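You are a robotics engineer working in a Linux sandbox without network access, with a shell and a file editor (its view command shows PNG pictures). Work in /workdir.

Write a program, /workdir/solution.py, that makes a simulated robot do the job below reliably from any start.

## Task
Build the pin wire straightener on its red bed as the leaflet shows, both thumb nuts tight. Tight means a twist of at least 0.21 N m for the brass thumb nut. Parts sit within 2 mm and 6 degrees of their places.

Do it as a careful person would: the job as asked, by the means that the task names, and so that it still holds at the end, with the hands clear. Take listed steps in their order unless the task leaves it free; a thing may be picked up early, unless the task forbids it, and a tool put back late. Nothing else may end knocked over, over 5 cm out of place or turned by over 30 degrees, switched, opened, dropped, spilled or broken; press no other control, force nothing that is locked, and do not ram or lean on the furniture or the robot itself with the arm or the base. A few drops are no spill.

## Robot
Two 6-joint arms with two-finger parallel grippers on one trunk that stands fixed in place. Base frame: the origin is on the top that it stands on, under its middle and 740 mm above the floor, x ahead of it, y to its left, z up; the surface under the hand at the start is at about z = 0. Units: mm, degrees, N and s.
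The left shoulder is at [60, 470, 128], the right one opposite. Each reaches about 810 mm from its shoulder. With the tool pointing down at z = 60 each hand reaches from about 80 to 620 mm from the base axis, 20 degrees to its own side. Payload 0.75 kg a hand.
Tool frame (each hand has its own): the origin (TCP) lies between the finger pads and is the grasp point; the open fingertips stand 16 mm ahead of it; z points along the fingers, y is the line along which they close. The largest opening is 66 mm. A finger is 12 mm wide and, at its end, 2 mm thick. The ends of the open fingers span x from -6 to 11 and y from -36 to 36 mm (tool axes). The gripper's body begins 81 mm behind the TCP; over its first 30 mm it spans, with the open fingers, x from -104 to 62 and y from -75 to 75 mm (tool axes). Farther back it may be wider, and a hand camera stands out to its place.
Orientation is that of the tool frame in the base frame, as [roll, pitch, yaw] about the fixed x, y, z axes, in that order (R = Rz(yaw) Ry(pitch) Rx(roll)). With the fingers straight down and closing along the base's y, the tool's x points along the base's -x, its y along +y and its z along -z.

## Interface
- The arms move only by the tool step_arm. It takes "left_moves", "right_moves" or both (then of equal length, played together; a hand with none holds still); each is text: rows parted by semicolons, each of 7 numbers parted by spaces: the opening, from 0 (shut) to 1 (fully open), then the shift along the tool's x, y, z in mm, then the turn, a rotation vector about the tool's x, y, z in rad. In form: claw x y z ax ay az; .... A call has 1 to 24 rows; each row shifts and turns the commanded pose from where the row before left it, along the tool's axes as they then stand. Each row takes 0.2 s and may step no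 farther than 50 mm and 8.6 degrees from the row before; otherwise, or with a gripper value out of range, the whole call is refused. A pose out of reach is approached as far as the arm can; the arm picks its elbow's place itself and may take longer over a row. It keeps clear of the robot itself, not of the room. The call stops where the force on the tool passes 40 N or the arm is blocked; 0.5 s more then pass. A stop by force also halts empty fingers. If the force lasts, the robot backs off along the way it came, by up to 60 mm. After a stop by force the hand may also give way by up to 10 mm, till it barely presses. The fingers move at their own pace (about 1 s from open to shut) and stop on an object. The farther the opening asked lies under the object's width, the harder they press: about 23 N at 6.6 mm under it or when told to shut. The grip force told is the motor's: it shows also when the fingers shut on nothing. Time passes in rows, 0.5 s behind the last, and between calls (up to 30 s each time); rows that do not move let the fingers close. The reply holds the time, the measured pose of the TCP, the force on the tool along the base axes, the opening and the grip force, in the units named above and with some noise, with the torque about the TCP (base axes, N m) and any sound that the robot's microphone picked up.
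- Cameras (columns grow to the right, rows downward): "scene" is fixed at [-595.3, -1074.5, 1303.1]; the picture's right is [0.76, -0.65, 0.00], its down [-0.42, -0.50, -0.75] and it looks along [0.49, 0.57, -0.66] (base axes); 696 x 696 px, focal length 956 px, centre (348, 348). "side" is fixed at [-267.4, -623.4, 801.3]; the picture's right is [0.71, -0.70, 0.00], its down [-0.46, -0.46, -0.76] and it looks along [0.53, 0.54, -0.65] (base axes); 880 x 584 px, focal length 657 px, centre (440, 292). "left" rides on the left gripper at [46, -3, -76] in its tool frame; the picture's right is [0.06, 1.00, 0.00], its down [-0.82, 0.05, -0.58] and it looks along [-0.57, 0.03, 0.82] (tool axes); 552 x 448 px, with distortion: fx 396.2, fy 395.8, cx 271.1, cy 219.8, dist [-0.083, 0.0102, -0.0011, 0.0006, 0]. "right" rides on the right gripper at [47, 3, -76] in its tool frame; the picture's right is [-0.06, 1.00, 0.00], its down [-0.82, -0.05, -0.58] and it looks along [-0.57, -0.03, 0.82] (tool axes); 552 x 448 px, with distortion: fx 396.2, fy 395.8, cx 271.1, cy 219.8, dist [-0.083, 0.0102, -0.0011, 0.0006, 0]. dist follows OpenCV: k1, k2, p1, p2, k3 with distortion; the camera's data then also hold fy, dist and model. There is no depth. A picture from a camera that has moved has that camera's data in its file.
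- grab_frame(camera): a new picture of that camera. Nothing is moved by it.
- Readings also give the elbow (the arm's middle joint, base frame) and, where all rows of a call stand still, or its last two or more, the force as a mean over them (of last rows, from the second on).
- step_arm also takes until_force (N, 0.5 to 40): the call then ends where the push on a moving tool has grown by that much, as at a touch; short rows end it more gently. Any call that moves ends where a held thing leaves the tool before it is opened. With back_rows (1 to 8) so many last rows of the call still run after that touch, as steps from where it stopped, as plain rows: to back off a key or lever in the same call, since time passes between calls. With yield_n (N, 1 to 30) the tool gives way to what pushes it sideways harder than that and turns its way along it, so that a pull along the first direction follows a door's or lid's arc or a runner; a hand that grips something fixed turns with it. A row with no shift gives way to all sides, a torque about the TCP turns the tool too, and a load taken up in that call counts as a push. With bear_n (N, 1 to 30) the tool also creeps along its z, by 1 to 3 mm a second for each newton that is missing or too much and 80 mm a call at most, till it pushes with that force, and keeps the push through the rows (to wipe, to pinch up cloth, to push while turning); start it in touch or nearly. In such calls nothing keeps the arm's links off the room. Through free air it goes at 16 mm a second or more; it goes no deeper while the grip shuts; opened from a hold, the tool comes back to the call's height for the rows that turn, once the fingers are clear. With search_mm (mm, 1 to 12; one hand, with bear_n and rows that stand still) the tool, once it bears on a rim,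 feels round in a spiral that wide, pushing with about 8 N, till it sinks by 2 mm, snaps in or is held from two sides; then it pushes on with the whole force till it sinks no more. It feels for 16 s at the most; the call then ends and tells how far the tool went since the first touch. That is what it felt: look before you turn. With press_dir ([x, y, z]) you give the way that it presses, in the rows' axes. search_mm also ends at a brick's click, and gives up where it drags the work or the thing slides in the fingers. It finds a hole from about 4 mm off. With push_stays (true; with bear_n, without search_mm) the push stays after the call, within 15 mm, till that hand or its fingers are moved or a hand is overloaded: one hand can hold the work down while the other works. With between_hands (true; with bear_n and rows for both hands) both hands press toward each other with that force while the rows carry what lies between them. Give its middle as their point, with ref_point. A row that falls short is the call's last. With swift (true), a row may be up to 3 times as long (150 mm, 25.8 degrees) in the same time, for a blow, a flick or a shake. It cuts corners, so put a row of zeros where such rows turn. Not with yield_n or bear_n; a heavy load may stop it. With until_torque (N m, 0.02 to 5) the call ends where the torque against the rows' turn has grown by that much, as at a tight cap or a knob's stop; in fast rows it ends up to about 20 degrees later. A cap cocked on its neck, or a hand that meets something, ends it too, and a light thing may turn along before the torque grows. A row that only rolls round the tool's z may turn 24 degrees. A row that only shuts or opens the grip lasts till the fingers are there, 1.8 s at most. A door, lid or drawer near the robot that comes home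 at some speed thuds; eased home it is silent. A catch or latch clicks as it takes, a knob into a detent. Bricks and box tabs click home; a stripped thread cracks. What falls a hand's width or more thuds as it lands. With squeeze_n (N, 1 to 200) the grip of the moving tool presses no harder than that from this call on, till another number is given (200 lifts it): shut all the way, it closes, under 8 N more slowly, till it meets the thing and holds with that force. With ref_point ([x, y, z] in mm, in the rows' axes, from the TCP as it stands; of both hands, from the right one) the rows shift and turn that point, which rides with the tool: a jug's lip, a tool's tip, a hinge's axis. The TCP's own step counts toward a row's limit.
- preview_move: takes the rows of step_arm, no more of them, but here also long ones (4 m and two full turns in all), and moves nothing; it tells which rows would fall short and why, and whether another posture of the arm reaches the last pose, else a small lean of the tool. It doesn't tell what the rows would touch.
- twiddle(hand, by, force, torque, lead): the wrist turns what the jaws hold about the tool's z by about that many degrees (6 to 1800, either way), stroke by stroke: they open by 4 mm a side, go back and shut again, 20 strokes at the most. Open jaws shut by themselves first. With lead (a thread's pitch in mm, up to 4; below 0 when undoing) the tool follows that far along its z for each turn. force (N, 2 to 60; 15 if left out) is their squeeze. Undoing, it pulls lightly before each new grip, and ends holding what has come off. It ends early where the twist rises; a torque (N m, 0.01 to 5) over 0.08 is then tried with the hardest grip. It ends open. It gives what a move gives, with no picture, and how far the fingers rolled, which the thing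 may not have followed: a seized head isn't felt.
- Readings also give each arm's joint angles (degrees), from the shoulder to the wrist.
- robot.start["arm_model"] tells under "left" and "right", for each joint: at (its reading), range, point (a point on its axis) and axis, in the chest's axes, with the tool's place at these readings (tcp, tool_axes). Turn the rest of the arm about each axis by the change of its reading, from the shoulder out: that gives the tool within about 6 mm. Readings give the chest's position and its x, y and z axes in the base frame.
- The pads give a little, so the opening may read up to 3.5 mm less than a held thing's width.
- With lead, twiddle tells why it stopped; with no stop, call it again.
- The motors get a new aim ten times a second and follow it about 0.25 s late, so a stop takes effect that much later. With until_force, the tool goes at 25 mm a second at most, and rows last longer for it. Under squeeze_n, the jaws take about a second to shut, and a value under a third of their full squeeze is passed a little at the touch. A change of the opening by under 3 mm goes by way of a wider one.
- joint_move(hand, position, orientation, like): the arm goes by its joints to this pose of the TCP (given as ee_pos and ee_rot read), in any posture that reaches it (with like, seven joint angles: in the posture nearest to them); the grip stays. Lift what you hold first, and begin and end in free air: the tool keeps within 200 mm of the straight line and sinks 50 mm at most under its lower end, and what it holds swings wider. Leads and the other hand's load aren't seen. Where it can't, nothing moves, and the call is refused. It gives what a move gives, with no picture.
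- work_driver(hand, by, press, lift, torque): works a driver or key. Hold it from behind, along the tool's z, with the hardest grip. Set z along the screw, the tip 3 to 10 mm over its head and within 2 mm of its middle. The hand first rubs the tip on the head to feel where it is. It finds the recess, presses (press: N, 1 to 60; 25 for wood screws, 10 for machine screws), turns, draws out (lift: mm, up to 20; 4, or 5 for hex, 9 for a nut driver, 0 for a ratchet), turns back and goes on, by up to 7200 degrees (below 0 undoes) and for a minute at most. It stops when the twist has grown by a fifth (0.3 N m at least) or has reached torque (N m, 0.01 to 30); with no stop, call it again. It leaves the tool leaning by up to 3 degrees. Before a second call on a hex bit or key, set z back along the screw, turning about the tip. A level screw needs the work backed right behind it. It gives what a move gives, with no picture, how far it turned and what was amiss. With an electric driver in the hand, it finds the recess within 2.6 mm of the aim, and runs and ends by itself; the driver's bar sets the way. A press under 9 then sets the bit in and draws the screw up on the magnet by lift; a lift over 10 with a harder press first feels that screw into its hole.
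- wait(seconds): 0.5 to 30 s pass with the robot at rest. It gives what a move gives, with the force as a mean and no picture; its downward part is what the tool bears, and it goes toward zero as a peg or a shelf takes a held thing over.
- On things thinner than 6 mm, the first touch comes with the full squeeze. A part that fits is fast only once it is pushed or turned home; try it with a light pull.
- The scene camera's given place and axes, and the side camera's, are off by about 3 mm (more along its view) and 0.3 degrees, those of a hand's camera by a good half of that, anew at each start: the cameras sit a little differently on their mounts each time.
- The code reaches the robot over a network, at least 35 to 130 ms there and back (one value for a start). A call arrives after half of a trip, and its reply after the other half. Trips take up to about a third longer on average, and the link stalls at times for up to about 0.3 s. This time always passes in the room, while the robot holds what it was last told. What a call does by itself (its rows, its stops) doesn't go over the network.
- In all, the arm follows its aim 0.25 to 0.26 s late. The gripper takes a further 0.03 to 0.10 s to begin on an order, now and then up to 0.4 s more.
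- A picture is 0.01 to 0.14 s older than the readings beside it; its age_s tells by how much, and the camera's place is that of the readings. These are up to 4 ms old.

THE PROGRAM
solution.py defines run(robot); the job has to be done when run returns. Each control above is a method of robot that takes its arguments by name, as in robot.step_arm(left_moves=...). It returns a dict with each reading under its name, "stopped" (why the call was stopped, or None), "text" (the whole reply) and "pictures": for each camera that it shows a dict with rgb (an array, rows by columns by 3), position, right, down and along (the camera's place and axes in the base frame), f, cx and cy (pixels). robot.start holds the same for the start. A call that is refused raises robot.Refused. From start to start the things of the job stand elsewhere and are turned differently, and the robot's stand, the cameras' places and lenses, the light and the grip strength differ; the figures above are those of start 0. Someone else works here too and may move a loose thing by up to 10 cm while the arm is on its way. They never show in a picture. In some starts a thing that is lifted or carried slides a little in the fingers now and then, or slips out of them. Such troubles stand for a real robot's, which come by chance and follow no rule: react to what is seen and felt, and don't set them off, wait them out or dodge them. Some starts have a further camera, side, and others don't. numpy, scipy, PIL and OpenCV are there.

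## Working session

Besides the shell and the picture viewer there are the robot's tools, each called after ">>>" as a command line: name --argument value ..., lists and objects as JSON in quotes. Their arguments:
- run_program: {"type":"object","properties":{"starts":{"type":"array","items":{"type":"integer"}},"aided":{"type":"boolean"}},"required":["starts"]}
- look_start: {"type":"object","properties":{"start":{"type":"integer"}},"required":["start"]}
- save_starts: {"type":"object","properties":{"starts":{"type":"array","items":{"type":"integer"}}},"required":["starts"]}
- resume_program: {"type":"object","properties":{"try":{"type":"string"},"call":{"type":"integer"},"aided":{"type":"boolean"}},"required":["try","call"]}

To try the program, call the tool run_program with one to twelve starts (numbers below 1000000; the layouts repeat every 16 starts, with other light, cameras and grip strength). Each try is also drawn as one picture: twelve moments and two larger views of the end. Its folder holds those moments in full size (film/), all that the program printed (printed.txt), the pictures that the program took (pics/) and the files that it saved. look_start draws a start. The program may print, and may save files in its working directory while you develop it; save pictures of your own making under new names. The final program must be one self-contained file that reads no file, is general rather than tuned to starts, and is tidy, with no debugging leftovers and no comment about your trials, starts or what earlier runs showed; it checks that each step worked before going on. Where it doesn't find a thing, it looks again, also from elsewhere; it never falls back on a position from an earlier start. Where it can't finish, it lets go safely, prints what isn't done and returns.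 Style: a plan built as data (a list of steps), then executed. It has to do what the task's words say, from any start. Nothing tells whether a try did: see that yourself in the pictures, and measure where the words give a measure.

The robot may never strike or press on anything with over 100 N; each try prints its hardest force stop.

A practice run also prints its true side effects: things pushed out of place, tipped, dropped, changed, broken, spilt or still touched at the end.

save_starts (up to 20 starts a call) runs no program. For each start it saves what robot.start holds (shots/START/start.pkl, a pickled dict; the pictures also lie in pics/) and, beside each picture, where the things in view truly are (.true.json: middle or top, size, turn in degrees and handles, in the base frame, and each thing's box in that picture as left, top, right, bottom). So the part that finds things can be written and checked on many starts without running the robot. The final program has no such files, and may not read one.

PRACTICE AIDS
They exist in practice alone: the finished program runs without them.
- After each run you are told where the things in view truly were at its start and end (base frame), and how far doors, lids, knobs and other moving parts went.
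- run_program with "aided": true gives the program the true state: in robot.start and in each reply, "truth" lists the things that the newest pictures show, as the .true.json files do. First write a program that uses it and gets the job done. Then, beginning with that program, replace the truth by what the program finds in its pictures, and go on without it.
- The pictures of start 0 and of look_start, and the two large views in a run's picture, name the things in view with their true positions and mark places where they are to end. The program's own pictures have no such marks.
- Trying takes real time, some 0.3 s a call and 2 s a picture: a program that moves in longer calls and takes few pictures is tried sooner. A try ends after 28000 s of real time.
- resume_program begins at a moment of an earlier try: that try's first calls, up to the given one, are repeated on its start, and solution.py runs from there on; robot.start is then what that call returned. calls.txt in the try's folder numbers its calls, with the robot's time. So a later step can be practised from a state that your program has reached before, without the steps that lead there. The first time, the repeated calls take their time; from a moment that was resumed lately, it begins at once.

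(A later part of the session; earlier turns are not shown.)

```bash
cd /workdir && head -c 29000 src/60_build.py
```

```text
# ---------------------------------------------------------------------------------------
# Taking a part and putting it in its place
# ---------------------------------------------------------------------------------------

@dataclass(frozen=True)
class Step:
    """One thing to do to one part on the bed."""
    verb: str
    kind: Kind
    seat: tuple  # the part's place in the bed's frame
    entry: float  # height of its underside where it first meets the hole, axle, stud or thread
    floor: float  # height of its underside at the end

    def __str__(self):
        return f"{self.verb} the {self.kind.name} at ({self.seat[0]:g}, {self.seat[1]:g}) on the bed"

    @property
    def rise(self):
        """How far above its place the part begins to go down."""
        return self.entry - self.floor + HOVER

    @property
    def caught(self):
        """The height under which the part can only drop into its place."""
        return self.floor + 2.5 if self.kind in (PLATE, NUT) else self.entry - 6


def guide(held, seat, aside=(0, 0)):
    """A function that gives, for each height of a held part's underside, the tool's pose that has it over a seat."""
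    return lambda underside: (shift(UP * (underside + held.kind.height - seat[2, 3])) @ seat
                              @ shift([*aside, 0]) @ inverse(held.pose))


ATTEMPTS = 8
TOUCH = 5.0  # N by which the push grows when the tool is held up
# Where to aim beside the believed place when a part doesn't go in: ahead and sideways of the hand.
ASIDES = [(0, 0), (0, 0), (1.2, 0), (-1.2, 0), (0, 1.2), (0, -1.2), (1.3, 1.3), (-1.3, -1.3), (1.3, -1.3), (-1.3, 1.3)]
PITCH, WRIST_SWING, NUT_OPENING = 1.25, 155.0, NUT.width + 16
# The twist to go for, and the least that leaves 0.21 N m after the wrist's friction.
TIGHT, TIGHT_ENOUGH = 0.36, 0.29


class Fitter(Scout):
    """Carries out the steps."""

    def __init__(self, robot):
        super().__init__(robot)
        self.shunned = []  # tool poses from which the present step has gone wrong
        self.trail = []  # places where its part has been

    def goal(self, step, underside=None):
        """The pose of a step's part with its underside at a height; by default, in its place."""
        underside = step.floor if underside is None else underside
        return self.bench.bed @ shift([*step.seat, underside + step.kind.height])

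    # Fine moves.  `tool_at` gives the tool's pose for each height of a point on it.

    def centre(self, arm, tool_at, point, height, tolerance, tries, limit):
        """Steer a point of the tool over its place while it sinks to a height, unless it is held up."""
        for _ in range(tries):
            now = apply(arm.pose, point)
            miss = norm((apply(tool_at(now[2]), point) - now)[:2])
            LOG("   centre", miss, now[2] - height, arm.push)
            if (miss < tolerance and abs(now[2] - height) < 2) or arm.push > limit:
                break
            arm.steer(tool_at(height if now[2] < height - 1.5 else max(height - 0.5, now[2] - 2 - (now[2] - height) / 3)))

    def sink(self, arm, tool_at, point, height, stride, limit):
        """Lower a point of the tool step by step, until it is at a height or is held up; gives where it ends."""
        now, owed = apply(arm.pose, point)[2], 0.0
        while now > height + 0.7 and arm.push < limit and owed < 20:
            wanted = max(now - min(stride, 1.5 + (now - height) / 3), height - 1)
            arm.steer(tool_at(wanted))
            now = apply(arm.pose, point)[2]
            owed = max(0.0, owed + now - wanted)
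            LOG("   sink", apply(arm.pose, point) - apply(tool_at(height), point), arm.reply[arm.hand + "_contact_force"])
        return now

    # Taking

    def sight(self, part, view):
        """Correct a part's place from a close view; gives whether it is there."""
        if part.kind is AXLE and part.tumbled:
            middle = part.pose @ shift(-UP * AXLE.height / 2)
            middle, support = refit([view], axle_outline(view, middle), middle, [0.1, 4, 2, 3, 0.1], (9, 5, 3, 2))
            pose = middle @ shift(UP * AXLE.height / 2)
        elif part.kind is AXLE:
            top = find_axle_top(view, part.place, 8)
            pose, support = (part.pose, 0) if top is None else (shift(top - part.place) @ part.pose, 1)
        else:
            self.note_rings(view, part.place, 110)
            pose, support = find_face(view, part.kind, part.pose, 14)
        LOG("  sight", part.kind.name, part.place, pose[:3, 3], support)
        if support > 0.55:
            part.pose = pose
        return support > 0.55

    def take(self, part, stance):
        arm, kind, opening = stance.arm, part.kind, pick_opening(part)
        self.trail.append(part.place)
        arm.opening = opening
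        self.travel(arm, stance.tool(part.pose) @ shift(-UP * LOOK_BACK))
        view = arm.look()
        found = self.sight(part, view)
        keep_view("look_" + kind.name, view, part=part.pose)
        grasp = stance.tool(part.pose)
        depth = apply(grasp, TIP)[2]
        self.shunned.append(grasp)
        if not found:
            self.bench.parts.remove(part)
            raise Trouble(f"the {kind.name} is not where it was")
        beside = [solid for solid in self.bench.solids(without=part) if solid.top > depth]
        if not arm.reaches(grasp, -3) or clearance(arm, arm.joints_for(grasp)[None], hand_points(opening), beside, 1) < -2:
            raise Trouble(f"there is no room to take the {kind.name} that way")

        def tool_at(height):
            return grasp @ shift(UP * (height - depth) / grasp[2, 2])

        above = part.place[2] + (12 if part.tumbled else 4)
        arm.move(tool_at(above + 14), 12)
        self.centre(arm, tool_at, TIP, above, 1.5, 7, arm.push + TOUCH)
        down = self.sink(arm, tool_at, TIP, depth, 6, arm.push + TOUCH) < depth + 3
        arm.ease(4)
        if down:
            arm.set_opening(0)
            arm.rest(2)
        LOG("  grip", down, arm.width, arm.reply[arm.hand + "_finger_force"], (inverse(grasp) @ arm.pose)[:3, 3])
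        held = self.find_grip(arm, part, stance) if abs(arm.width - kind.width + 1) < 3.5 else None
        if held is None or norm((held - stance.held)[:2, 3]) > 6:
            keep_view("miss_" + kind.name, arm.look(), part=part.pose)
            arm.set_opening(opening)
            arm.retreat(grasp @ shift(-UP * LOOK_BACK))
            raise Trouble(f"the fingers did not close well on the {kind.name}")
        self.bench.parts.remove(part)
        self.shunned.pop()
        arm.held = Part(kind, held)
        if not self.on_studs(arm):
            arm.lift(LIFT)
        self.check_held(arm)

    def find_grip(self, arm, part, stance):
        """The pose in the tool's frame of a part just gripped.  The fingers have centred it, and squared it, where it lay."""
        view, held = arm.look(), inverse(arm.pose) @ part.pose @ turn("z", stance.spin)
        attitude = turn("y", np.degrees(np.arctan2(-held[0, 2], -held[2, 2])) - 180)
        held = shift(held[:3, 3] * [1, 0, 1]) @ attitude @ turn("z", 90 * round(yaw_of(inverse(attitude) @ held) / 90))
        if part.kind is not AXLE:
            seen, support = find_face(view, part.kind, view.tool @ held, 10)
            LOG("  in hand", (inverse(held) @ inverse(view.tool) @ seen)[:3, 3], support)
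            if support > 0.55:
                held = inverse(view.tool) @ seen
        keep_view("shut_" + part.kind.name, view, held=held)
        return held

    def still_holds(self, arm):
        """Whether the held part is still in the fingers.  If not they are opened, to let go of anything else."""
        kind = arm.held.kind
        self.trail += list(np.linspace(self.trail[-1], arm.pose[:3, 3], 4))
        if arm.width < kind.width - 5:
            held, arm.held = arm.held, None
            arm.set_opening(release_opening(kind))
            keep_view("slip_" + kind.name, arm.look(), held=held.pose)
        return arm.held is not None

    def check_held(self, arm):
        name = arm.held.kind.name
        if not self.still_holds(arm):
            raise Trouble(f"the {name} slipped out of the fingers")

    def fetch(self, step):
        """Take the part of a step's kind that is nearest to its place, by way of the table if need be; gives the arm."""
        kind, goal = step.kind, self.goal(step)
        if self.missing([kind]):
            self.spots.clear()
            self.search([kind], trail=self.trail, most=12)
        if not self.bench.loose(kind):
            raise Trouble(f"no {kind.name} is to be seen")
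        part = min(self.bench.loose(kind), key=lambda part: (not part.tumbled, norm(part.place - goal[:3, 3])))
        if part.tumbled and kind is AXLE:
            self.choose_top(part, step)
        direct = kind is AXLE or not part.tumbled
        plan, cost = plan_transfer(self.arms, self.bench, part, goal, step.rise, self.shunned) if direct else (None, np.inf)
        LOG("STEP", step, part.place, cost, plan and (plan[0].arm.hand, int(np.degrees(np.arctan2(-plan[0].held[0, 2], -plan[0].held[2, 2]))), int(plan[0].spin), int(plan[1].spin)))
        if cost > 70 and (part.tumbled or kind is not AXLE):
            relay, spot = self.plan_relay(part, step, cost)
            if relay:
                self.take(part, relay[0])
                self.set_down(relay[1], spot)
                return self.fetch(step)
        if plan is None:
            raise Trouble(f"no hand can bring the {kind.name} to its place")
        self.take(part, plan[0])
        return plan[0].arm

    def choose_top(self, axle, step):
        """Take that end of a fallen axle for its top by which it is easier to stand up."""
        ends = [axle.pose, axle.pose @ shift(-UP * AXLE.height) @ turn("x", 180)]
        costs = [plan_transfer(self.arms, self.bench, axle, self.goal(step), step.rise, self.shunned)[1] for axle.pose in ends]
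        axle.pose = ends[np.argmin(costs)]

    def plan_relay(self, part, step, least):
        """Stances that bring a part to a free spot from which it goes to its place for less than a cost, and that spot."""
        goal, best, count = self.goal(step), (None, None), 0
        for spot in free_spots(self.bench, part.kind, (goal[:3, 3] + part.place) / 2, lying=part.kind is AXLE)[:40]:
            onward = plan_transfer(self.arms, self.bench, Part(part.kind, spot), goal, step.rise)[1]
            if onward < 45:
                relay, first = plan_transfer(self.arms, self.bench, part, spot, LIFT, self.shunned)
                LOG("  relay", spot[:3, 3], yaw_of(spot), first, onward)
                if first + onward < least:
                    best, least = (relay, spot), first + onward
                count += 1
                if count >= (4 if best[0] else 12):
                    break
        return best

    # Putting

    def measure_grip(self, arm):
        """See how a ring or the plate now sits in the fingers."""
        part, view = arm.held, arm.look()
        believed = view.tool @ part.pose
        seen, support = find_face(view, part.kind, believed, 10)
        change = inverse(believed) @ seen
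        LOG("  hover", change[:3, 3], np.degrees(Rotation.from_matrix(change[:3, :3]).as_rotvec()), support)
        keep_view("hover_" + part.kind.name, view, held=part.pose, bed=self.bench.bed)
        if support > 0.55:
            part.pose = part.pose @ change

    def measure_foot(self, arm, tool_at, step, limit):
        """See where a held axle's foot is, by holding it in front of the dark hole."""
        part, hole, height = arm.held, self.goal(step, step.entry - AXLE.height)[:3, 3], 14
        camera = apply(tool_at(step.entry + height), arm.mount[:3, 3]) - hole
        for ahead in (0, 3.5, -3.5, 7, -7):
            aside = shift(at_height(camera * ((height + 1.5) / (camera[2] - height) - (4.9 + ahead) / norm(camera[:2])), 0))
            self.centre(arm, lambda z: aside @ tool_at(z), part.foot, step.entry + height, 1.5, 5, limit)
            view = arm.look()
            keep_view("hover_axle", view, held=part.pose, bed=self.bench.bed)
            seen = find_axle_foot(view, apply(view.tool, part.foot), hole)
            if seen is not None:
                part.pose = shift((apply(inverse(view.tool), seen) - part.foot) * [1, 0, 1]) @ part.pose
                return

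    def lower_part(self, arm, step, seat):
        """Lower an axle or a ring into its place, drawing back and aiming anew where it is held up; gives whether it went in."""
        part, limit = arm.held, arm.push + TOUCH
        for aside in ASIDES:
            self.check_held(arm)
            unmeasured = part.pose
            if part.kind is AXLE:
                self.measure_foot(arm, guide(part, seat), step, limit)
            else:
                self.measure_grip(arm)
            tool_at = guide(part, seat, aside)
            self.centre(arm, tool_at, part.foot, step.entry + 3, 0.6, 12, limit)
            height = self.sink(arm, tool_at, part.foot, step.entry - 4.5, 2, limit)
            if height < step.entry - 3:
                height = self.sink(arm, tool_at, part.foot, step.floor, 5, limit)
                if height > step.floor + 2:
                    height = self.sink(arm, tool_at, part.foot, step.floor, 2, limit + TOUCH)
            self.check_held(arm)
            if height < step.caught:
                return True
            LOG("  STALL", height - step.entry)
            keep_view("stall_" + part.kind.name, arm.look(), held=part.pose, bed=self.bench.bed)
            if height > step.entry + 1.8:
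                # Touching early means that the part has slid down in the fingers, which looked like a shift.
                part.pose = unmeasured @ shift(UP * (step.entry - height))
            arm.ease()
            arm.retreat(tool_at(step.entry + 16))
        return False

    def on_studs(self, arm):
        """Whether an arm holds the plate where a stud may be through it."""
        offset = apply(inverse(self.bench.bed) @ arm.pose, arm.held.foot)
        return arm.held.kind is PLATE and norm(offset[:2]) < 8 and offset[2] < STUD_TOP + 3

    def lower_plate(self, arm, step, seat):
        """Work the plate down over the studs and then the axles; gives whether it went on.

        Drawn back it would hook on a stud, so where it is held up it is only levelled and shifted a little.
        """
        part, free, asides, held_up = arm.held, min(arm.push, 0), itertools.cycle(ASIDES), True
        for _ in range(2 * len(ASIDES)):
            self.check_held(arm)
            self.measure_grip(arm)
            ends = apply(arm.pose @ part.pose, at_height(STUDS, -PLATE.height))[:, 2]
            top, tool_at = min(ends.max(), step.entry + 1), guide(part, seat)
            LOG("  ends", ends)
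            if held_up or np.ptp(ends) > 4:
                tool_at = guide(part, seat, next(asides))
                self.centre(arm, tool_at, part.foot, top + 2, 0.6, 12 if top > step.entry else 4, free + TOUCH)
            stage = step.entry - 6 if top > step.entry - 2.5 else step.floor
            height = self.sink(arm, tool_at, part.foot, stage, 2 if stage > step.floor else 4, free + 2.5 * TOUCH)
            if height < step.caught + 2:
                self.check_held(arm)
                return True
            held_up = height > stage + 2 or top < step.entry + 1 and stage > step.floor
            if held_up:
                LOG("  STALL", height - step.entry)
                arm.ease(free + 2)
        return False

    def insert(self, arm, step):
        """Bring the held part over its place and lower it as far as it goes."""
        kind = step.kind
        stance = best_stance(arm, arm.held.pose, Part(kind, self.goal(step)), self.bench.solids(), step.rise, self.shunned)
        if not np.isfinite(stance.cost):
            raise Trouble(f"the {kind.name} can't be put in its place as it is held")
        seat = self.goal(step) @ turn("z", stance.spin)
        if not self.on_studs(arm):
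            self.travel(arm, guide(arm.held, seat)(step.entry + HOVER))
        if not (self.lower_plate if kind is PLATE else self.lower_part)(arm, step, seat):
            self.shunned.append(arm.pose)
            raise Trouble(f"the {kind.name} does not go into its place")

    def let_go(self, arm, rise):
        kind, arm.held = arm.held.kind, None
        arm.ease()
        arm.set_opening(release_opening(kind))
        arm.lift(rise)

    def set_down(self, stance, spot):
        """Set the held part on the table."""
        arm, part, level = stance.arm, stance.arm.held, spot[2, 3]

        def tool_at(height):
            return shift(UP * (height - level)) @ spot @ turn("z", stance.spin) @ inverse(part.pose)

        self.travel(arm, tool_at(level + LIFT))
        self.check_held(arm)
        limit = arm.push + TOUCH
        self.sink(arm, tool_at, part.place, level + 6, 8, limit)
        self.sink(arm, tool_at, part.place, level - 8, 2.5, limit)
        self.check_held(arm)
        self.bench.parts.append(Part(part.kind, spot))
        self.let_go(arm, LIFT)

    def clear_hands(self):
        """Set whatever a hand still holds down on the table.  A plate that is on the studs stays there."""
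        for arm in self.arms:
            if arm.held and self.on_studs(arm):
                self.let_go(arm, LIFT)
            if arm.held and self.still_holds(arm):
                kind, solids = arm.held.kind, self.bench.solids()
                spots = free_spots(self.bench, kind, arm.pose[:3, 3])[:12]
                stances = [best_stance(arm, arm.held.pose, Part(kind, spot), solids, LIFT) for spot in spots]
                if not any(np.isfinite(stance.cost) for stance in stances):
                    raise Trouble(f"there is no room to set the {kind.name} down")
                self.set_down(*min(zip(stances, spots), key=lambda option: option[0].cost))

    def shows_in_place(self, view, step):
        goal = self.goal(step)
        if step.kind is AXLE:
            top = find_axle_top(view, goal[:3, 3], 5)
            LOG("  check", None if top is None else top - goal[:3, 3])
            return top is not None and norm(top - goal[:3, 3]) < 3
        seen, support = fit_face(view, step.kind, goal)
        LOG("  check", (seen - goal)[:3, 3], support)
        return support > 0.35 and norm((seen - goal)[:3, 3]) < 2 and has_colour_of(step.kind, view, seen)

    def confirm(self, step):
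        """Enter a step's part as built if it shows in its place, from where the nearer hand is or else from farther off."""
        part = Part(step.kind, self.goal(step), built=True)
        arm = min(self.arms, key=lambda arm: norm(arm.pose[:3, 3] - part.place))
        views = [arm.look()]
        keep_view("done_" + step.kind.name, views[0], part=part.pose, bed=self.bench.bed)
        self.bench.parts.append(part)
        for turned in (25, -25, None):
            if views[-1] and self.shows_in_place(views[-1], step):
                return True
            views.append(turned and self.look_at(arm, part.place, turned, 0, 190))
        self.bench.parts.remove(part)
        if step.kind is PLATE:
            self.note_resting_plate(filter(None, views))
        return False

    def put(self, step):
        # A part that left the fingers over its place may have fallen into it.
        was_there = any(norm((place - self.goal(step)[:3, 3])[:2]) < 40 for place in self.trail)
        if was_there and self.missing([step.kind]) and self.confirm(step):
            return
        arm = self.fetch(step)
        self.insert(arm, step)
        self.let_go(arm, step.rise + 15)
        if not self.confirm(step):
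            raise Trouble(f"the {step.kind.name} does not show in its place")

    # The thumb nuts

    def nut_height(self, view, step, underside):
        """The height of the underside of a nut on its stud, as seen near a guess; the guess if it doesn't show."""
        guess = self.goal(step, underside)
        seen, support = find_face(view, NUT, guess, 8)
        ray, miss = seen[:3, 3] - view.pose[:3, 3], (guess - seen)[:2, 3]
        along = miss @ ray[:2] / (ray[:2] @ ray[:2])
        LOG("  nut", underside + along * ray[2], support, norm(miss - along * ray[:2]))
        return underside + along * ray[2] if support > 0.55 and norm(miss - along * ray[:2]) < 2 else underside

    def twist_home(self, arm):
        """Turn a seated nut on in small steps until the twist is high or the fingers slide; gives the twist reached."""
        twists, most = [0.0, 0.0], 0.0
        while len(twists) < 24 and most < TIGHT and arm.q[5] < JOINT_HIGH[5] - 3:
            arm.roll(2, 1.1)
            twists.append(arm.twist)
            most = max(most, np.mean(twists[-3:]))
        LOG("   tighten", arm.q[5], np.array(twists[2:]), arm.reply[arm.hand + "_finger_force"])
        return most

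    def tighten(self, step):
        """Turn a nut down its stud by strokes of the wrist, looking at its height after each, until it is tight."""
        stud, point, underside = self.goal(step)[:3, 3], UP * FINGER_TIP, step.entry
        arm = min(self.arms, key=lambda arm: norm((stud - arm.shoulder)[:2]) - 100 * self.in_the_way(arm)
                  + 1000 * ~arm.reaches(tool_pose(stud + UP * 60, arm.heading_to(stud)), 20))

        def tool_at(tips):
            return tool_pose(at_height(stud, tips), arm.heading_to(stud) + WRIST_SWING, 0, point)

        arm.opening = NUT_OPENING
        self.travel(arm, tool_at(underside + NUT.height + 20))
        underside = self.nut_height(arm.look(), step, underside)
        for _ in range(14):
            tips = underside + NUT.height - NUT.grip
            self.centre(arm, tool_at, point, tips, 1.0, 9, arm.push + TOUCH)
            arm.ease()
            arm.set_opening(0)
            arm.rest(2)
            if abs(arm.width - NUT.width + 1) > 3.5:
                arm.set_opening(NUT_OPENING)
                raise Trouble("the fingers did not close on the thumb nut")
            if underside > step.entry - 1:
                # A light push starts the thread.
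                self.sink(arm, tool_at, point, tips - 4, 1.5, arm.push + 3)
            start = arm.q[5]
            stopped = arm.roll(WRIST_SWING - start, 20, until_torque=0.15)["stopped"]
            LOG("  stroke", start, arm.q[5], bool(stopped), arm.twist, arm.reply[arm.hand + "_contact_force"], arm.width)
            underside = max(step.floor, underside - PITCH * (arm.q[5] - start) / 360)
            twist = self.twist_home(arm) if stopped and underside < step.floor + 2 else 0.0
            arm.set_opening(NUT_OPENING)
            view = arm.look()
            keep_view("stroke", view, part=self.goal(step, underside))
            underside = self.nut_height(view, step, underside)
            if twist > TIGHT_ENOUGH and underside < step.floor + 1.5:
                arm.lift(LIFT)
                return
            arm.roll(-WRIST_SWING - arm.q[5], 22)
        raise Trouble("the thumb nut does not come tight")

    def do(self, step):
        """Carry out a step; after a mishap, clear the hands and try again."""
        self.shunned, self.trail = [], []
        for _ in range(ATTEMPTS):
            try:
                self.clear_hands()
                return getattr(self, step.verb)(step)
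            except Trouble as trouble:
                LOG("TROUBLE", trouble)
                checkpoint(self, "trouble")
                mishap = trouble
        raise mishap

    def withdraw(self):
        """Leave the hands empty and clear of the work."""
        for _ in range(3):
            try:
                self.clear_hands()
                return self.park()
            except Trouble as trouble:
                mishap = trouble
        raise mishap


def make_plan():
    """The leaflet's steps in its order.  The middle rollers go first, while there is room for the fingers."""
    axle_top = HOLE_FLOOR + AXLE.height
    plan = [Step("put", AXLE, tuple(hole), BED_TOP, HOLE_FLOOR) for hole in HOLES]
    plan += [Step("put", SPACER, tuple(hole), axle_top, BED_TOP) for hole in HOLES]
    plan += [Step("put", ROLLER, tuple(hole), axle_top, BED_TOP + SPACER.height) for hole in HOLES[[2, 1, 3, 0, 4]]]
    plan += [Step("put", PLATE, (0, 0), STUD_TOP, POST_TOP)]
    for stud in STUDS:
        plan += [Step("put", NUT, tuple(stud), STUD_TOP, THREAD_START),
                 Step("tighten", NUT, tuple(stud), THREAD_START, POST_TOP + PLATE.height)]
    return plan
```

```bash
cd /workdir && tail -c +29001 src/60_build.py; cat src/70_run.py dev/harness.py dev/t_all.py dev/t_inject.py dev/t_resume.py dev/off.py dev/sub.py dev/show.py build.sh
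```

```text
def run(robot):
    fitter, steps = Fitter(robot), make_plan()
    try:
        fitter.find_bed()
        fitter.survey()
        while steps:
            fitter.do(steps[0])
            steps.pop(0)
    except Trouble as trouble:
        print(f"Stopped because {trouble}. Not done: {'; '.join(map(str, steps))}.")
    try:
        fitter.withdraw()
    except Trouble as trouble:
        print(f"The hands are not clear of the work, because {trouble}.")

# ---- dev harness
import pickle,time,os,traceback
np.set_printoptions(precision=2,suppress=True,linewidth=190)
_out=None; _R=None
def LOG(*a):
    global _out
    if _out is None: _out=open('out.txt','w')
    print(f'[{_R.n} {_R.t:.0f}]' if _R else '',*[round(float(x),2) if isinstance(x,(float,np.floating)) else x for x in a],file=_out,flush=True)
class Proxy:
    def __init__(s,r,n=0): s.r=r; s.n=n; s.t=0; s.start=r.start; s.Refused=r.Refused; s.pics=0; s._tr=s.truth=None
    def __getattr__(s,k):
        f=getattr(s.r,k)
        def g(**kw):
            rep=f(**kw); s.n+=1; s.t=rep.get('time',s.t); s.truth=rep.get('truth') if rep.get('pictures') else getattr(s,'_tr',None); s._tr=s.truth
            if k not in('step_arm','grab_frame') or rep.get('stopped') or len(kw)>1: LOG('    >',k,{a:b for a,b in kw.items() if 'moves' not in a},'::',rep['text'].split('\n')[0][:300] if not rep.get('stopped') else rep['stopped'])
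            for l in rep['text'].split('\n'):
                if any(w in l for w in('sound','heard','microphone','thud','click','crack')): LOG('    SOUND',l[:200],[k for k in rep if 'sound' in k or 'hear' in k])
            return rep
        return g
def keep(name,obj):
    pickle.dump(obj,open(name+'.pkl','wb'))
def keep_view(tag,v,**extra):
    keep(f'view_{_R.n:04d}_{tag}',dict(picture=v.picture,hand=v.arm.hand,q=v.q,opening=v.opening,errors=v.arm.errors,mount=v.arm.mount,tint=v.arm.tint,shoulder=v.arm.shoulder,links=v.arm.links,truth=_R.truth,**extra))
def checkpoint(b,tag):
    rob=b.robot; b.robot=None
    for a in b.arms: a.robot=None
    views,si=b.views,b.sightings; b.views=[next(v for v in views if v.arm is a) for a in b.arms]; b.sightings=[]
    def cv(o):
        if isinstance(o,Kind): return ('K',o.name)
    class Pk(pickle.Pickler):
        def persistent_id(s,o): return ('K',o.name) if isinstance(o,Kind) else ('C',o.__name__) if isinstance(o,type) and o.__name__ in globals() and globals()[o.__name__] is o and o.__name__!='Rotation' else None
    Pk(open(f'ck_{_R.n:04d}_{tag}.pkl','wb')).dump(b); b.robot=rob; b.views,b.sightings=views,si
    for a in b.arms: a.robot=rob
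def restore(path,robot=None):
    class Up(pickle.Unpickler):
        def persistent_load(s,i): return globals()[i[1].replace('Builder','Fitter')] if i[0]=='C' else next(k for k in(AXLE,PLATE)+RINGS if k.name==i[1])
    b=Up(open(path,'rb')).load(); b.robot=robot
    for a in b.arms:
        a.robot=robot
        if not hasattr(a,'tint'): a.tint=np.array([1.22,1,.77])
    return b

_T=[]
def TRACE(a,before,aim):
    if _R: _T.append(dict(n=_R.n,t=_R.t,hand=a.hand,q0=before,aim=aim,q=a.q,lag=a.lag,F=a.reply[a.hand+'_contact_force'],M=a.reply[a.hand+'_ft_torque'],w=a.width,held=a.held and a.held.kind.name,j=a.reply[a.hand+'_joint angles']))
_run=run
def run(robot):
    global _R
    _R=robot=Proxy(robot); do=Fitter.do; sv=Fitter.survey; plan=make_plan()
    def do2(b,step):
        do(b,step); checkpoint(b,f'step{plan.index(step)}')
    def sv2(b):
        sv(b); checkpoint(b,'survey')
        for p in b.bench.parts: LOG(p.kind.name,p.place,p.quality)
    Fitter.do,Fitter.survey=do2,sv2
    import builtins
    globals()['print']=lambda *a,**k: builtins.print(*a,**k) if k else builtins.print(str(a[0])[:160])
    try: _run(robot); LOG('END')
    except Exception: print('crash'); LOG(traceback.format_exc())
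    finally: keep('trace',_T)
# dev only: drop the held part at a random row of a carry
_k=int(os.getcwd().split('start')[-1]); _rng=np.random.default_rng(_k); _armed=[False]
_steps=set(_rng.choice(5,3,replace=False)) if _k%3==0 else set(_rng.choice(range(5,10),2,replace=False))|set(_rng.choice(range(10,15),2,replace=False))|{16+2*int(_rng.integers(2))}
_send=Arm.send; _do=Fitter.do; _swing=Scout.swing; _in=[False]
def _do2(b,step):
    _armed[0]=make_plan().index(step) in _steps; return _do(b,step)
def _swing2(b,arm,pose):
    _in[0]=True
    try: return _swing(b,arm,pose)
    finally: _in[0]=False
def _send2(a,aims,**o):
    if not(_armed[0] and _in[0] and a.held and len(aims)>=5): return _send(a,aims,**o)
    _armed[0]=False; aims=np.array(aims)[:24]; k=int(_rng.integers(0,max(1,int(len(aims)*0.7)-1))); part=aims[:k+4]
    (key,text),=a._rows(part).items(); rows=[r.split() for r in text.split(';')]
    for r in rows[k:]: r[0]=str((a.held.kind.width+14)/66)
    a._take_reply(a.robot.step_arm(**{key:';'.join(map(' '.join,rows))}),part); a.set_opening(0); a.rest(2)
    LOG('INJECT',a.held.kind.name,k,len(aims),a.pose[:3,3],a.width); a.reply['stopped']='injected'; return a.reply
Arm.send,Fitter.do,Scout.swing=_send2,_do2,_swing2
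def run(robot):
    global _R
    path,first=open('/workdir/dev/resume.txt').read().split()
    _R=robot=Proxy(robot,int(path.split('ck_')[1][:4])); b=restore('/workdir/runs/'+path,robot); i=-1
    for v in b.views: v.update()
    do=True
    try:
        a,z=map(int,first.split(':')); trail=b.trail
        for i,step in list(enumerate(make_plan()))[a:z]:
            if i==a and 'trouble' in path:
                try: b.clear_hands(); getattr(b,step.verb)(step); continue
                except Trouble as e: LOG('TROUBLE',e)
            b.do(step); checkpoint(b,f'step{i}')
        b.park()
    except Trouble as e: print('trouble',i,e)
    except Exception: print('crash',i); LOG(traceback.format_exc())
    finally: keep('trace',_T)
import sys,pickle,json,glob,time; sys.path.insert(0,'/workdir')
from sol import *
np.set_printoptions(precision=2,suppress=True,linewidth=170)
class Fake:
    def __init__(s,k): s.start=pickle.load(open(f'/workdir/shots/{k}/start.pkl','rb'))
def load(run):
    k=int(run.split('start')[-1]); d=pickle.load(open(f'/workdir/runs/{run}/data.pkl','rb')); R=Fake(k)
    arms={h:Arm(R,h) for h in('left','right')}
    for a,e in zip(arms.values(),d['errors']): a.errors=e
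    d['bedpose']=d['bed'] if np.ndim(d['bed'])==2 else flat_pose(*d['bed']); d['k']=k
    d['arms']=arms; d['views']=[View(p,arms[h],q,o) for h,p,q,o in d['views']]; d['fixed']=[View(p) for p in d['fixed']]
    return d
def truth(k):
    T={}
    for f in glob.glob(f'/workdir/shots/{k%16}/pics/*.true.json'):
        d=json.load(open(f))
        for t in (d if isinstance(d,list) else d.get('things',d.get('truth'))): T[(t['name'],tuple(np.round(t['centre']).astype(int)))]=t
    return [(n,np.array(t['centre'])) for (n,_),t in T.items()]
def true_bench(k):
    R=Fake(k); arms=[Arm(R,h) for h in('left','right')]; T=truth(k); B=Bench([a.shoulder for a in arms])
    ax=np.mean([c for n,c in T if 'axle' in n],axis=0); 
    pl=[c for n,c in T if 'plate' in n]; bed=pl[0][:2]-[70,-290] if pl else ax[:2]-[50,280]
    B.bed=flat_pose(*bed,0); B.rack=flat_pose(*(bed+[50,280]),0); B.stand=flat_pose(*(bed+[70,-290]),0)
    B.leaflet=find_leaflet([View(p) for c,p in R.start['pictures'].items() if c in('scene','side')])
    B.parts=[Part(AXLE,B.rack@shift([*s,60])) for s in RACK_SLOTS]+[Part(PLATE,B.stand@shift([0,0,24]))]
    for n,c in T:
        for kd in(SPACER,ROLLER):
            if kd.name in n and 'axle' not in n: B.parts.append(Part(kd,shift([*c[:2],kd.height])))
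    return arms,B
_F=None
import os
TINT=pickle.load(open('/workdir/dev/tint.pkl','rb')) if os.path.exists('/workdir/dev/tint.pkl') else {}
def getview(path):
    global _F
    d=pickle.load(open(path,'rb')); _F=_F or Fake(0); a=Arm(_F,d['hand']); a.errors=d['errors']; a.mount=d['mount']; a.tint=d.get('tint',TINT.get((path.split('/')[-2],d['hand']),np.array([1.22,1,.77])))
    a.shoulder=d.get('shoulder',a.shoulder); a.links=d.get('links',a.links)
    v=View(d['picture'],a,d['q'],d['opening']); v.d=d; return v
def crop(v,c,k=3,size=(300,300),marks=(),gain=1):
    M=np.array([[k,0,size[0]/2-k*c[0]],[0,k,size[1]/2-k*c[1]]],float); im=cv2.warpAffine(np.clip(v.picture['rgb']*float(gain),0,255).astype(np.uint8),M,size,flags=cv2.INTER_CUBIC)
    for P,col in marks:
        for q in v.project(P): cv2.circle(im,tuple((M@[*q,1]).round().astype(int).tolist()),1,col,-1)
    return im
def sheet(ims,cols,name='v/a.png'):
    ims=list(ims)+[ims[0]*0]*(-len(ims)%cols); cv2.imwrite('/workdir/'+name,np.vstack([np.hstack(ims[i:i+cols]) for i in range(0,len(ims),cols)])[...,::-1])
def true_bed(k):
    k%=16; dy={2:50,5:100,13:200}.get(k,0 if k in(0,4,9,15) else -50)
    return None if 0 else flat_pose(280 if k in(0,1,6,7,8,11) else 330,10+dy,0)
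def picviews(run,a,b):
    """Views of the pictures a run took, with the calibration of its kept views."""
    arms={}
    for f in sorted(glob.glob(f'/workdir/runs/{run}/view_*'))[::-3]:
        if len(arms)==2: break
        v=getview(f); arms.setdefault(v.arm.hand,v.arm)
    out=[]
    for f in sorted(glob.glob(f'/workdir/runs/{run}/pics/*.json'),key=lambda f:int(f.split('/')[-1].split('_')[0])):
        n,h=f.split('/')[-1][:-5].split('_')
        if a<=int(n)<=b and h in arms:
            p=json.load(open(f)); p['rgb']=cv2.imread(f[:-4]+'png')[...,::-1].copy(); A=arms[h]
            v=View(p,A,A._solve(camera_pose(p)@inverse(A.mount)),66); v.n=int(n); out.append(v)
    return out
def sub(p,*pairs):
    s=open(p).read()
    for a,b in pairs:
        if isinstance(a,tuple):
            assert s.count(a[0])==1 and s.count(a[1])==1,(p,a,s.count(a[0]),s.count(a[1]))
            i,j=s.index(a[0]),s.index(a[1]); s=s[:i]+b+s[j:]
        else:
            assert s.count(a)==1,(p,a,s.count(a)); s=s.replace(a,b)
    open(p,'w').write(s)
import sys; sys.path.insert(0,'/workdir/dev'); from off import *
# show.py run from to [tags] [cols] [zoom]
run,a,b=sys.argv[1],int(sys.argv[2]),int(sys.argv[3]); tags=sys.argv[4].split(',') if len(sys.argv)>4 and sys.argv[4]!='-' else None
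cols=int(sys.argv[5]) if len(sys.argv)>5 else 5; zoom=float(sys.argv[6]) if len(sys.argv)>6 else 1.0
ims=[]
for f in sorted(glob.glob(f'/workdir/runs/{run}/view_*')):
    n=int(f.split('/')[-1][5:9]); tag=f.split('/')[-1][10:-4]
    if not a<=n<=b or (tags and not any(tag.startswith(t) for t in tags)): continue
    v=getview(f); d=v.d; P=d['part'] if 'part' in d else v.tool@d['held'] if 'held' in d else None
    kind=next((k for k in(AXLE,PLATE)+RINGS if k.name in tag),NUT)
    pts=face_outline(kind)[0][::4] if kind is not AXLE else np.vstack([circle(3.7,0,12)[0],circle(4.9,-50.5,12)[0]])
    im=crop(v,[276,min(224,150/zoom)],zoom,(300,300),[(apply(P,pts),(0,255,0))] if P is not None else [],gain=1.25)
    cv2.putText(im,f'{n} {tag}',(3,14),0,0.5,(255,255,0),1); ims.append(im)
sheet(ims,cols)
#!/bin/bash
cd /workdir; cat src/*.py "$@" > solution.py; python3 -m py_compile solution.py; cp solution.py sol.py
```

```bash
cd /tmp/w && cat s.py m.py; python3 s.py 2>&1 | tail -50
```

```text
import sys; sys.path.insert(0,'/workdir/dev')
from off import *
a0={h:Arm(Fake(0),h) for h in('left','right')}; import re,collections
N=collections.Counter(); rows=[]
for f in sorted(glob.glob('/workdir/runs/01[4568]_*/trace.pkl')):
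    T=pickle.load(open(f,'rb')); L=open(f.replace('trace.pkl','out.txt')).read()
    inj=[int(x) for x in re.findall(r'\[(\d+) \d+\] INJECT',L)]; W={'axle':10,'spacer':19,'roller':36,'thumb nut':28,'bridge plate':54}
    t0=None; prev=None
    for r in T:
        if r['held'] and t0 is None: t0=prev['t']; i0=r['n']; lost=False; N[r['held']]+=1
        if not r['held']: t0=None
        elif not lost and r['w']<W[r['held']]-5:
            lost=True
            if not any(abs(r['n']-n)<4 for n in inj):
                z=a0[r['hand']].frames(r['q'])[2][2,3]; rows.append(f"{f.split('/')[-2][-2:]} {r['held'][:3]} c{r['n']-i0} t{prev['t']-t0:.1f}-{r['t']-t0:.1f} z{z:.0f}")
        prev=r
print(N); print(' | '.join(rows))
import sys; sys.path.insert(0,'/workdir/dev')
from off import *
ims=[]
for run,a,b,P in (('81',100,200,(358,-10,5)),('84',125,260,(463,27,5)),('87',130,260,(320,175,29)),('93',350,600,(389,474,50)),('82',560,900,(61,459,10)),('91',470,600,(292,104,9)),('83',1310,1500,(240,16,10)),('88',1100,1200,(308,122,10))):
    P=np.array(P,float); V=[v for v in picviews('018_start'+run,a,b) if v.shows(v.pose[None],P[None])[0,0]>0]
    V=sorted(V,key=lambda v:norm(P-v.pose[:3,3]))[:2]
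    for v in V:
        d=norm(P-v.pose[:3,3]); im=crop(v,v.project(P),d/130,(300,300),gain=1.3); cv2.putText(im,f'{run} {v.n} {d:.0f}',(3,14),0,0.5,(255,255,0),1); ims.append(im)
sheet(ims,5)
Counter({'spacer': 208, 'roller': 202, 'axle': 194, 'thumb nut': 70, 'bridge plate': 40})
34 rol c1 t2.1-6.8 z101 | 36 rol c1 t2.0-4.5 z119 | 36 rol c1 t2.1-5.3 z103 | 36 bri c101 t78.6-80.0 z113 | 42 thu c0 t0.0-2.5 z71 | 48 spa c1 t2.3-5.0 z128 | 48 rol c0 t0.0-2.6 z67 | 50 bri c81 t71.7-73.6 z104 | 51 rol c1 t2.3-5.1 z84 | 52 spa c1 t2.3-5.6 z116 | 53 spa c16 t15.4-16.2 z45 | 53 thu c1 t2.1-4.7 z121 | 53 thu c0 t0.0-2.5 z62 | 55 bri c5 t8.7-10.1 z31 | 56 rol c0 t0.0-2.3 z65 | 56 rol c1 t2.3-8.2 z85 | 56 bri c4 t7.9-8.7 z50 | 72 axl c1 t2.1-4.8 z79 | 74 rol c1 t2.3-4.5 z141 | 80 spa c1 t2.1-5.0 z78 | 80 rol c1 t2.1-5.0 z125 | 86 rol c1 t2.3-4.9 z124 | 86 rol c0 t0.0-2.8 z67 | 88 thu c0 t0.0-2.0 z114 | 94 rol c0 t0.0-2.1 z66 | 94 rol c0 t0.0-2.1 z70 | 94 rol c0 t0.0-2.1 z70
```

```bash
cd /tmp/w && python3 m.py 2>&1 | tail -5
```

```text
(no output)
```

View /workdir/v/a.png

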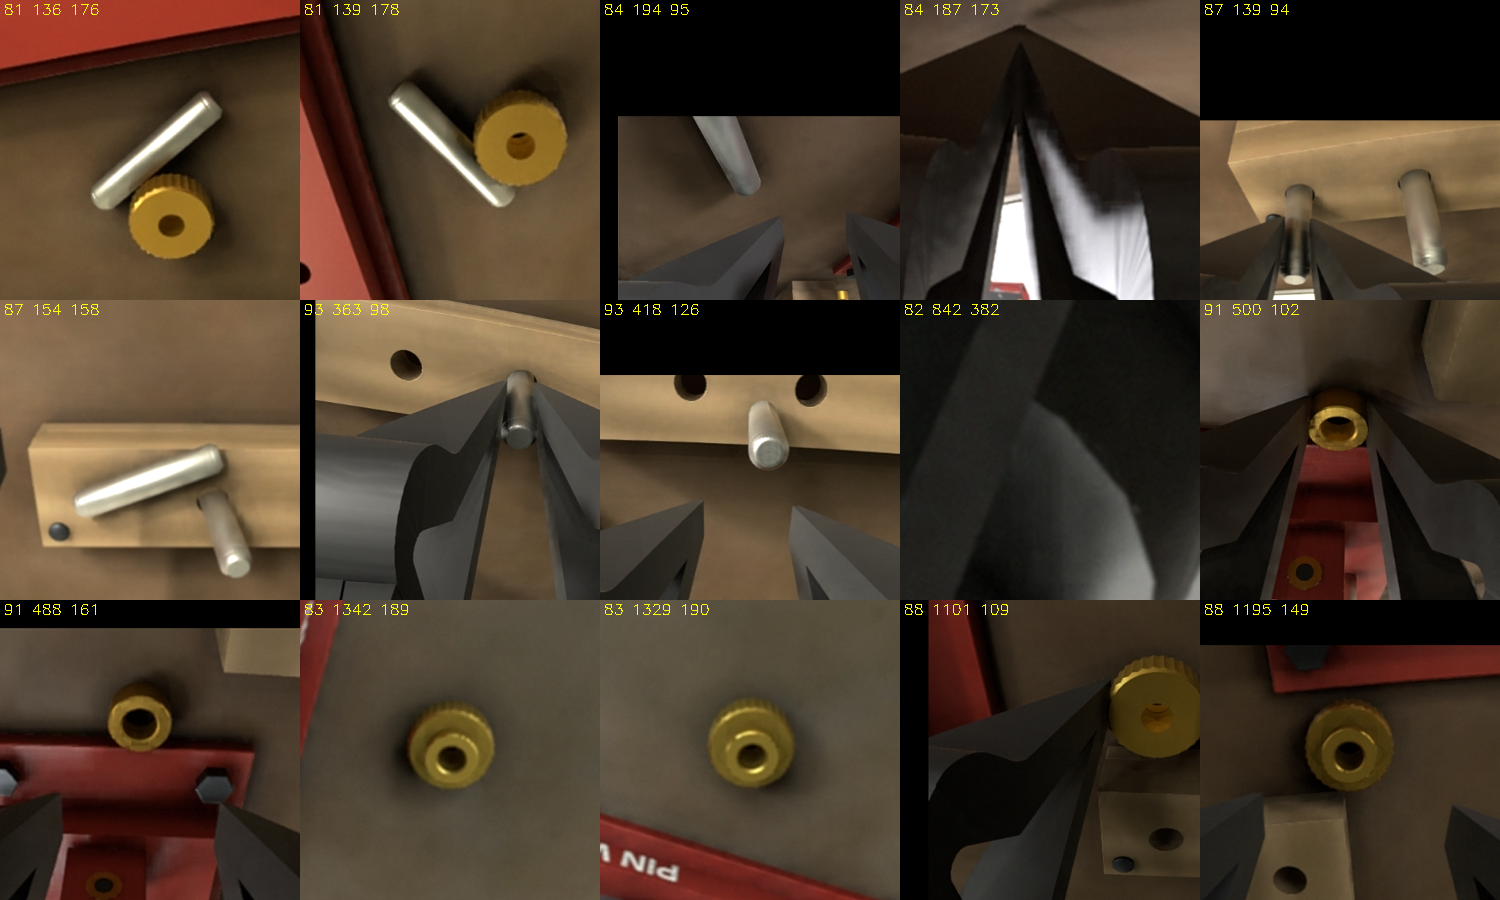

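```bash
cd /workdir/runs; for k in 81 87 93 91; do echo == $k; grep -E "TROUBLE|STEP|INJECT|tumbled!|relay|grip " 018_start$k/out.txt | tail -22 | cut -c1-150 | uniq -f2 | tail -12; ls 018_start$k | grep trouble | tail -2; done
```

```text
== 81
[119 179]   relay [380. 100.   5.] -90.0 inf 36.65
[119 179]   relay [ 160. -100.    5.] 180.0 inf 36.3
[119 179]   relay [ 240. -220.    5.] 0.0 inf 37.67
[119 179]   relay [ 200. -200.    5.] -90.0 inf 35.34
[119 179]   relay [ 220. -240.    5.] 180.0 inf 39.01
[119 179]   relay [ 240. -260.    5.] -90.0 inf 41.03
[119 179]   relay [ 180. -220.    5.] 0.0 inf 35.9
[119 179]   relay [140.  40.   5.] 180.0 inf 36.79
[119 179]   relay [ 280. -280.    5.] 90.0 inf 36.03
[119 179]   relay [ 280. -280.    5.] 180.0 inf 40.55
[119 179]   relay [ 220. -260.    5.] 90.0 inf 40.33
[119 179] TROUBLE no hand can bring the axle to its place
ck_0099_trouble.pkl
ck_0119_trouble.pkl
== 87
[178 289]   relay [400. 120.   5.] 90.0 inf 44.67
[178 289]   relay [200.  20.   5.] 90.0 inf 39.77
[178 289]   relay [200.  20.   5.] 180.0 inf 38.46
[178 289]   relay [200.  20.   5.] -90.0 inf 42.22
[178 289]   relay [200.  80.   5.] -90.0 inf 42.76
[178 289]   relay [200. -40.   5.] 90.0 inf 40.94
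[178 289]   relay [200. -40.   5.] 180.0 inf 36.4
[178 289]   relay [400. 160.   5.] -90.0 inf 36.62
[178 289]   relay [180.  80.   5.] 90.0 inf 39.01
[178 289]   relay [400. 180.   5.] 90.0 inf 41.3
[178 289]   relay [160.  80.   5.] 0.0 inf 36.93
[178 289] TROUBLE no hand can bring the axle to its place
ck_0121_trouble.pkl
ck_0178_trouble.pkl
== 93
[540 932]   tumbled! [366.76 482.42  86.59] [ 0.71 -0.2  -0.67] 0.3 3
[543 938] STEP put the axle at (17.5, 0) on the bed [397.25 473.3   52.  ] 11.47 ('left', 0, 225, 315)
[546 944] TROUBLE the axle is not where it was
[555 961]   tumbled! [158.72 487.69  27.82] [ 0.06 -0.98  0.18] 0.35 3
[568 986]   tumbled! [511.32 349.18  49.54] [ 0.17 -0.78 -0.6 ] 0.43 3
[590 1023]   tumbled! [506.03 348.91  85.4 ] [-0.2  -0.85  0.48] 0.51 3
[599 1039]   tumbled! [366.96 482.15  87.46] [ 0.7  -0.2  -0.69] 0.35 3
[602 1044] STEP put the axle at (17.5, 0) on the bed [396.3  472.75  52.  ] 21.23 ('left', -30, 30, 292)
[605 1050] TROUBLE the axle is not where it was
[638 1105]   tumbled! [367.   481.86  85.7 ] [ 0.71 -0.2  -0.68] 0.33 3
[641 1110] STEP put the axle at (17.5, 0) on the bed [396.73 472.4   52.  ] 21.28 ('left', -40, 262, 45)
[644 1119] TROUBLE the axle is not where it was
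ck_0605_trouble.pkl
ck_0644_trouble.pkl
== 91
[467 607]   relay [380. 100.   9.] 0.0 inf 14.79
[467 607]   relay [180.   0.   9.] 0.0 inf 10.27
[467 607]   relay [260. 160.   9.] 0.0 inf 15.05
[467 607]   relay [420.   0.   9.] 0.0 inf 15.64
[467 607]   relay [180. -60.   9.] 0.0 inf 10.24
[467 607]   relay [400. 160.   9.] 0.0 inf 14.78
[467 607]   relay [120.  20.   9.] 0.0 inf 10.65
[467 607]   relay [140. 140.   9.] 0.0 inf 15.44
[467 607]   relay [120. -40.   9.] 0.0 inf 10.36
[467 607]   relay [ 180. -120.    9.] 0.0 inf 10.24
[467 607]   relay [400. 220.   9.] 0.0 inf 14.76
[467 607] TROUBLE no hand can bring the spacer to its place
ck_0461_trouble.pkl
ck_0467_trouble.pkl
```

```bash
cd /workdir/runs; python3 - <<'E'
import re,glob,collections
C=collections.Counter()
for f in glob.glob('01[68]_*/out.txt'):
    L=open(f).read().split('\n'); held=False
    for i,l in enumerate(L):
        if ' grip True' in l: held=True
        elif 'swing' in l and held:
            w=l.split(']')[-1].split(); C[w[0]]+=1; held=False
            if w[0]=='4': print(f.split('/')[0],l[:100])
print(C)
E
```

```text
018_start83 [1126 1178]   swing right [349.93 -92.64  95.86] 4 0.0 20.4
016_start71 [684 806]   swing right [274.41 -12.67  98.  ] 4 -4.4 20.6
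016_start69 [781 937]   swing right [333.47 155.89  95.8 ] 4 0.0 21.6
016_start79 [729 831]   swing right [344.66  64.25  99.11] 4 -5.3 18.4
016_start78 [513 661]   swing left [309.68 -13.52  97.96] 4 -2.0 15.6
016_start78 [749 894]   swing right [338.78 -91.17  95.5 ] 4 -11.3 6.3
016_start74 [762 970]   swing right [350.31  11.73  98.94] 4 -6.4 14.4
018_start94 [544 675]   swing left [310.27 -13.99  98.81] 4 -2.3 18.2
018_start94 [828 986]   swing right [339.61 -91.53  94.86] 4 -10.8 9.3
018_start94 [904 1129]   swing right [343.16 -94.07  97.32] 4 -2.3 19.1
016_start64 [841 1143]   swing right [267.36  35.    97.86] 4 -10.2 14.5
016_start64 [971 1334]   swing right [301.54 -46.92  96.68] 4 -2.1 17.7
018_start86 [503 661]   swing left [265.21 -12.78  97.29] 4 -2.0 17.5
018_start86 [526 692]   swing left [265.85 -13.47  97.5 ] 4 -2.2 22.1
018_start86 [832 1048]   swing right [297.73 -90.81  98.12] 4 -16.3 8.5
018_start86 [974 1220]   swing right [ 282.   -137.96  112.51] 4 -2.5 16.9
018_start80 [741 836]   swing right [267.94  34.43  96.22] 4 -8.1 16.8
018_start88 [770 908]   swing right [297.81 -87.01  97.32] 4 -2.6 20.4
016_start77 [556 742]   swing left [350.01 266.73  97.19] 4 -12.9 11.6
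Counter({'2': 271, '0': 65, '1': 26, '4': 19})
```

```bash
cd /workdir/runs; grep -vE "centre|sink|relay|swing" 018_start91/out.txt | awk -F'[][ ]' '$2>=385' | cut -c1-150 | head -50; grep -vE "centre|sink|relay|swing" 018_start93/out.txt | head -70 | grep -E "search|TROUBLE|STEP" | cut -c1-120 | tail -16
```

```text
[385 506]   in hand [-0.21  0.01  0.  ] 0.91
[387 511]     SOUND heard: thud ['heard']
[389 513] INJECT spacer 4 22 [333.05  36.18 120.67] 0.0
[389 513] TROUBLE the arm was injected
[395 522]  search left [277.4   93.38 235.  ] 28.1 []
[395 522] STEP put the spacer at (-17.5, -28) on the bed [345.62  65.63   9.  ] 17.77 ('left', 15, 180, 300)
[399 534]   sight spacer [345.74  65.53   9.  ] [345.73  65.52   9.  ] 0.96
[408 542]   grip True 17.5 26.9 [ 0.19 -1.15  0.22]
[410 543]   in hand [-0.21 -0.24 -0.  ] 0.86
[414 552]   hover [-0.15 -0.37  0.  ] [ 0.  0. -0.] 0.87
[442 576]   check [ 0.13 -0.02  0.  ] 0.7
[442 576] STEP put the spacer at (17.5, 0) on the bed [288.24 112.14   9.  ] 27.62 ('left', 15, 270, 307)
[445 584]   sight spacer [288.2  112.95   9.  ] [288.18 112.92   9.  ] 0.98
[455 594]   grip True 17.5 27.3 [ 0.62 -0.34  0.66]
[457 595]   in hand [-0.4  -0.62 -0.  ] 0.82
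[461 601] INJECT spacer 3 11 [301.44   7.09 131.16] 0.0
[461 601] TROUBLE the arm was injected
[467 607]  search left [239.9  158.33 235.  ] 31.4 []
[467 607] STEP put the spacer at (17.5, 0) on the bed [291.47 107.89   9.  ] inf None
[467 607] TROUBLE no hand can bring the spacer to its place
[467 607] STEP put the spacer at (17.5, 0) on the bed [291.47 107.89   9.  ] inf None
[467 607] TROUBLE no hand can bring the spacer to its place
[467 607] STEP put the spacer at (17.5, 0) on the bed [291.47 107.89   9.  ] inf None
[467 607] TROUBLE no hand can bring the spacer to its place
[467 607] STEP put the spacer at (17.5, 0) on the bed [291.47 107.89   9.  ] inf None
[467 607] TROUBLE no hand can bring the spacer to its place
[467 607] STEP put the spacer at (17.5, 0) on the bed [291.47 107.89   9.  ] inf None
[467 607] TROUBLE no hand can bring the spacer to its place
[467 607] STEP put the spacer at (17.5, 0) on the bed [291.47 107.89   9.  ] inf None
[467 607] TROUBLE no hand can bring the spacer to its place
[467 607] STEP put the spacer at (17.5, 0) on the bed [291.47 107.89   9.  ] inf None
[467 607] TROUBLE no hand can bring the spacer to its place
[468 640] END
[135 264]  search left [  5.75 267.06 235.  ] 5.9 ['axle']
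[139 273]  search right [ 501.77 -215.1   235.  ] 3.9 ['axle']
[142 278]  search right [  60.1 -185.1  235. ] 2.9 ['axle']
[146 288]  search left [262.94 524.25 235.  ] 2.3 ['axle']
[149 296]  search left [480.28 582.49 235.  ] 2.5 ['axle']
[152 303]  search left [501.77 214.9  235.  ] 2.3 ['axle']
[155 309]  search left [114.45 267.06 235.  ] 2.2 ['axle']
[158 316]  search left [436.82 687.4  235.  ] 1.7 ['axle']
[162 326]  search left [241.97 574.9  235.  ] 1.6 ['axle']
[167 340]  search right [ 501.77 -215.1   235.  ] 1.5 ['axle']
[170 347]  search right [ 133.86 -194.81  235.  ] 1.1 ['axle']
[173 352]  search right [ 501.77 -215.1   235.  ] 1.0 ['axle']
[176 359]  search right [ 60.1  39.9 235. ] 0.7 ['axle']
[179 368]  search right [172.69 -49.92 235.  ] 82.9 ['axle']
[182 373]  search right [ 501.77 -215.1   235.  ] 59.3 ['axle']
[186 383]  search left [495.1 469.9 235. ] 58.8 ['axle']
```

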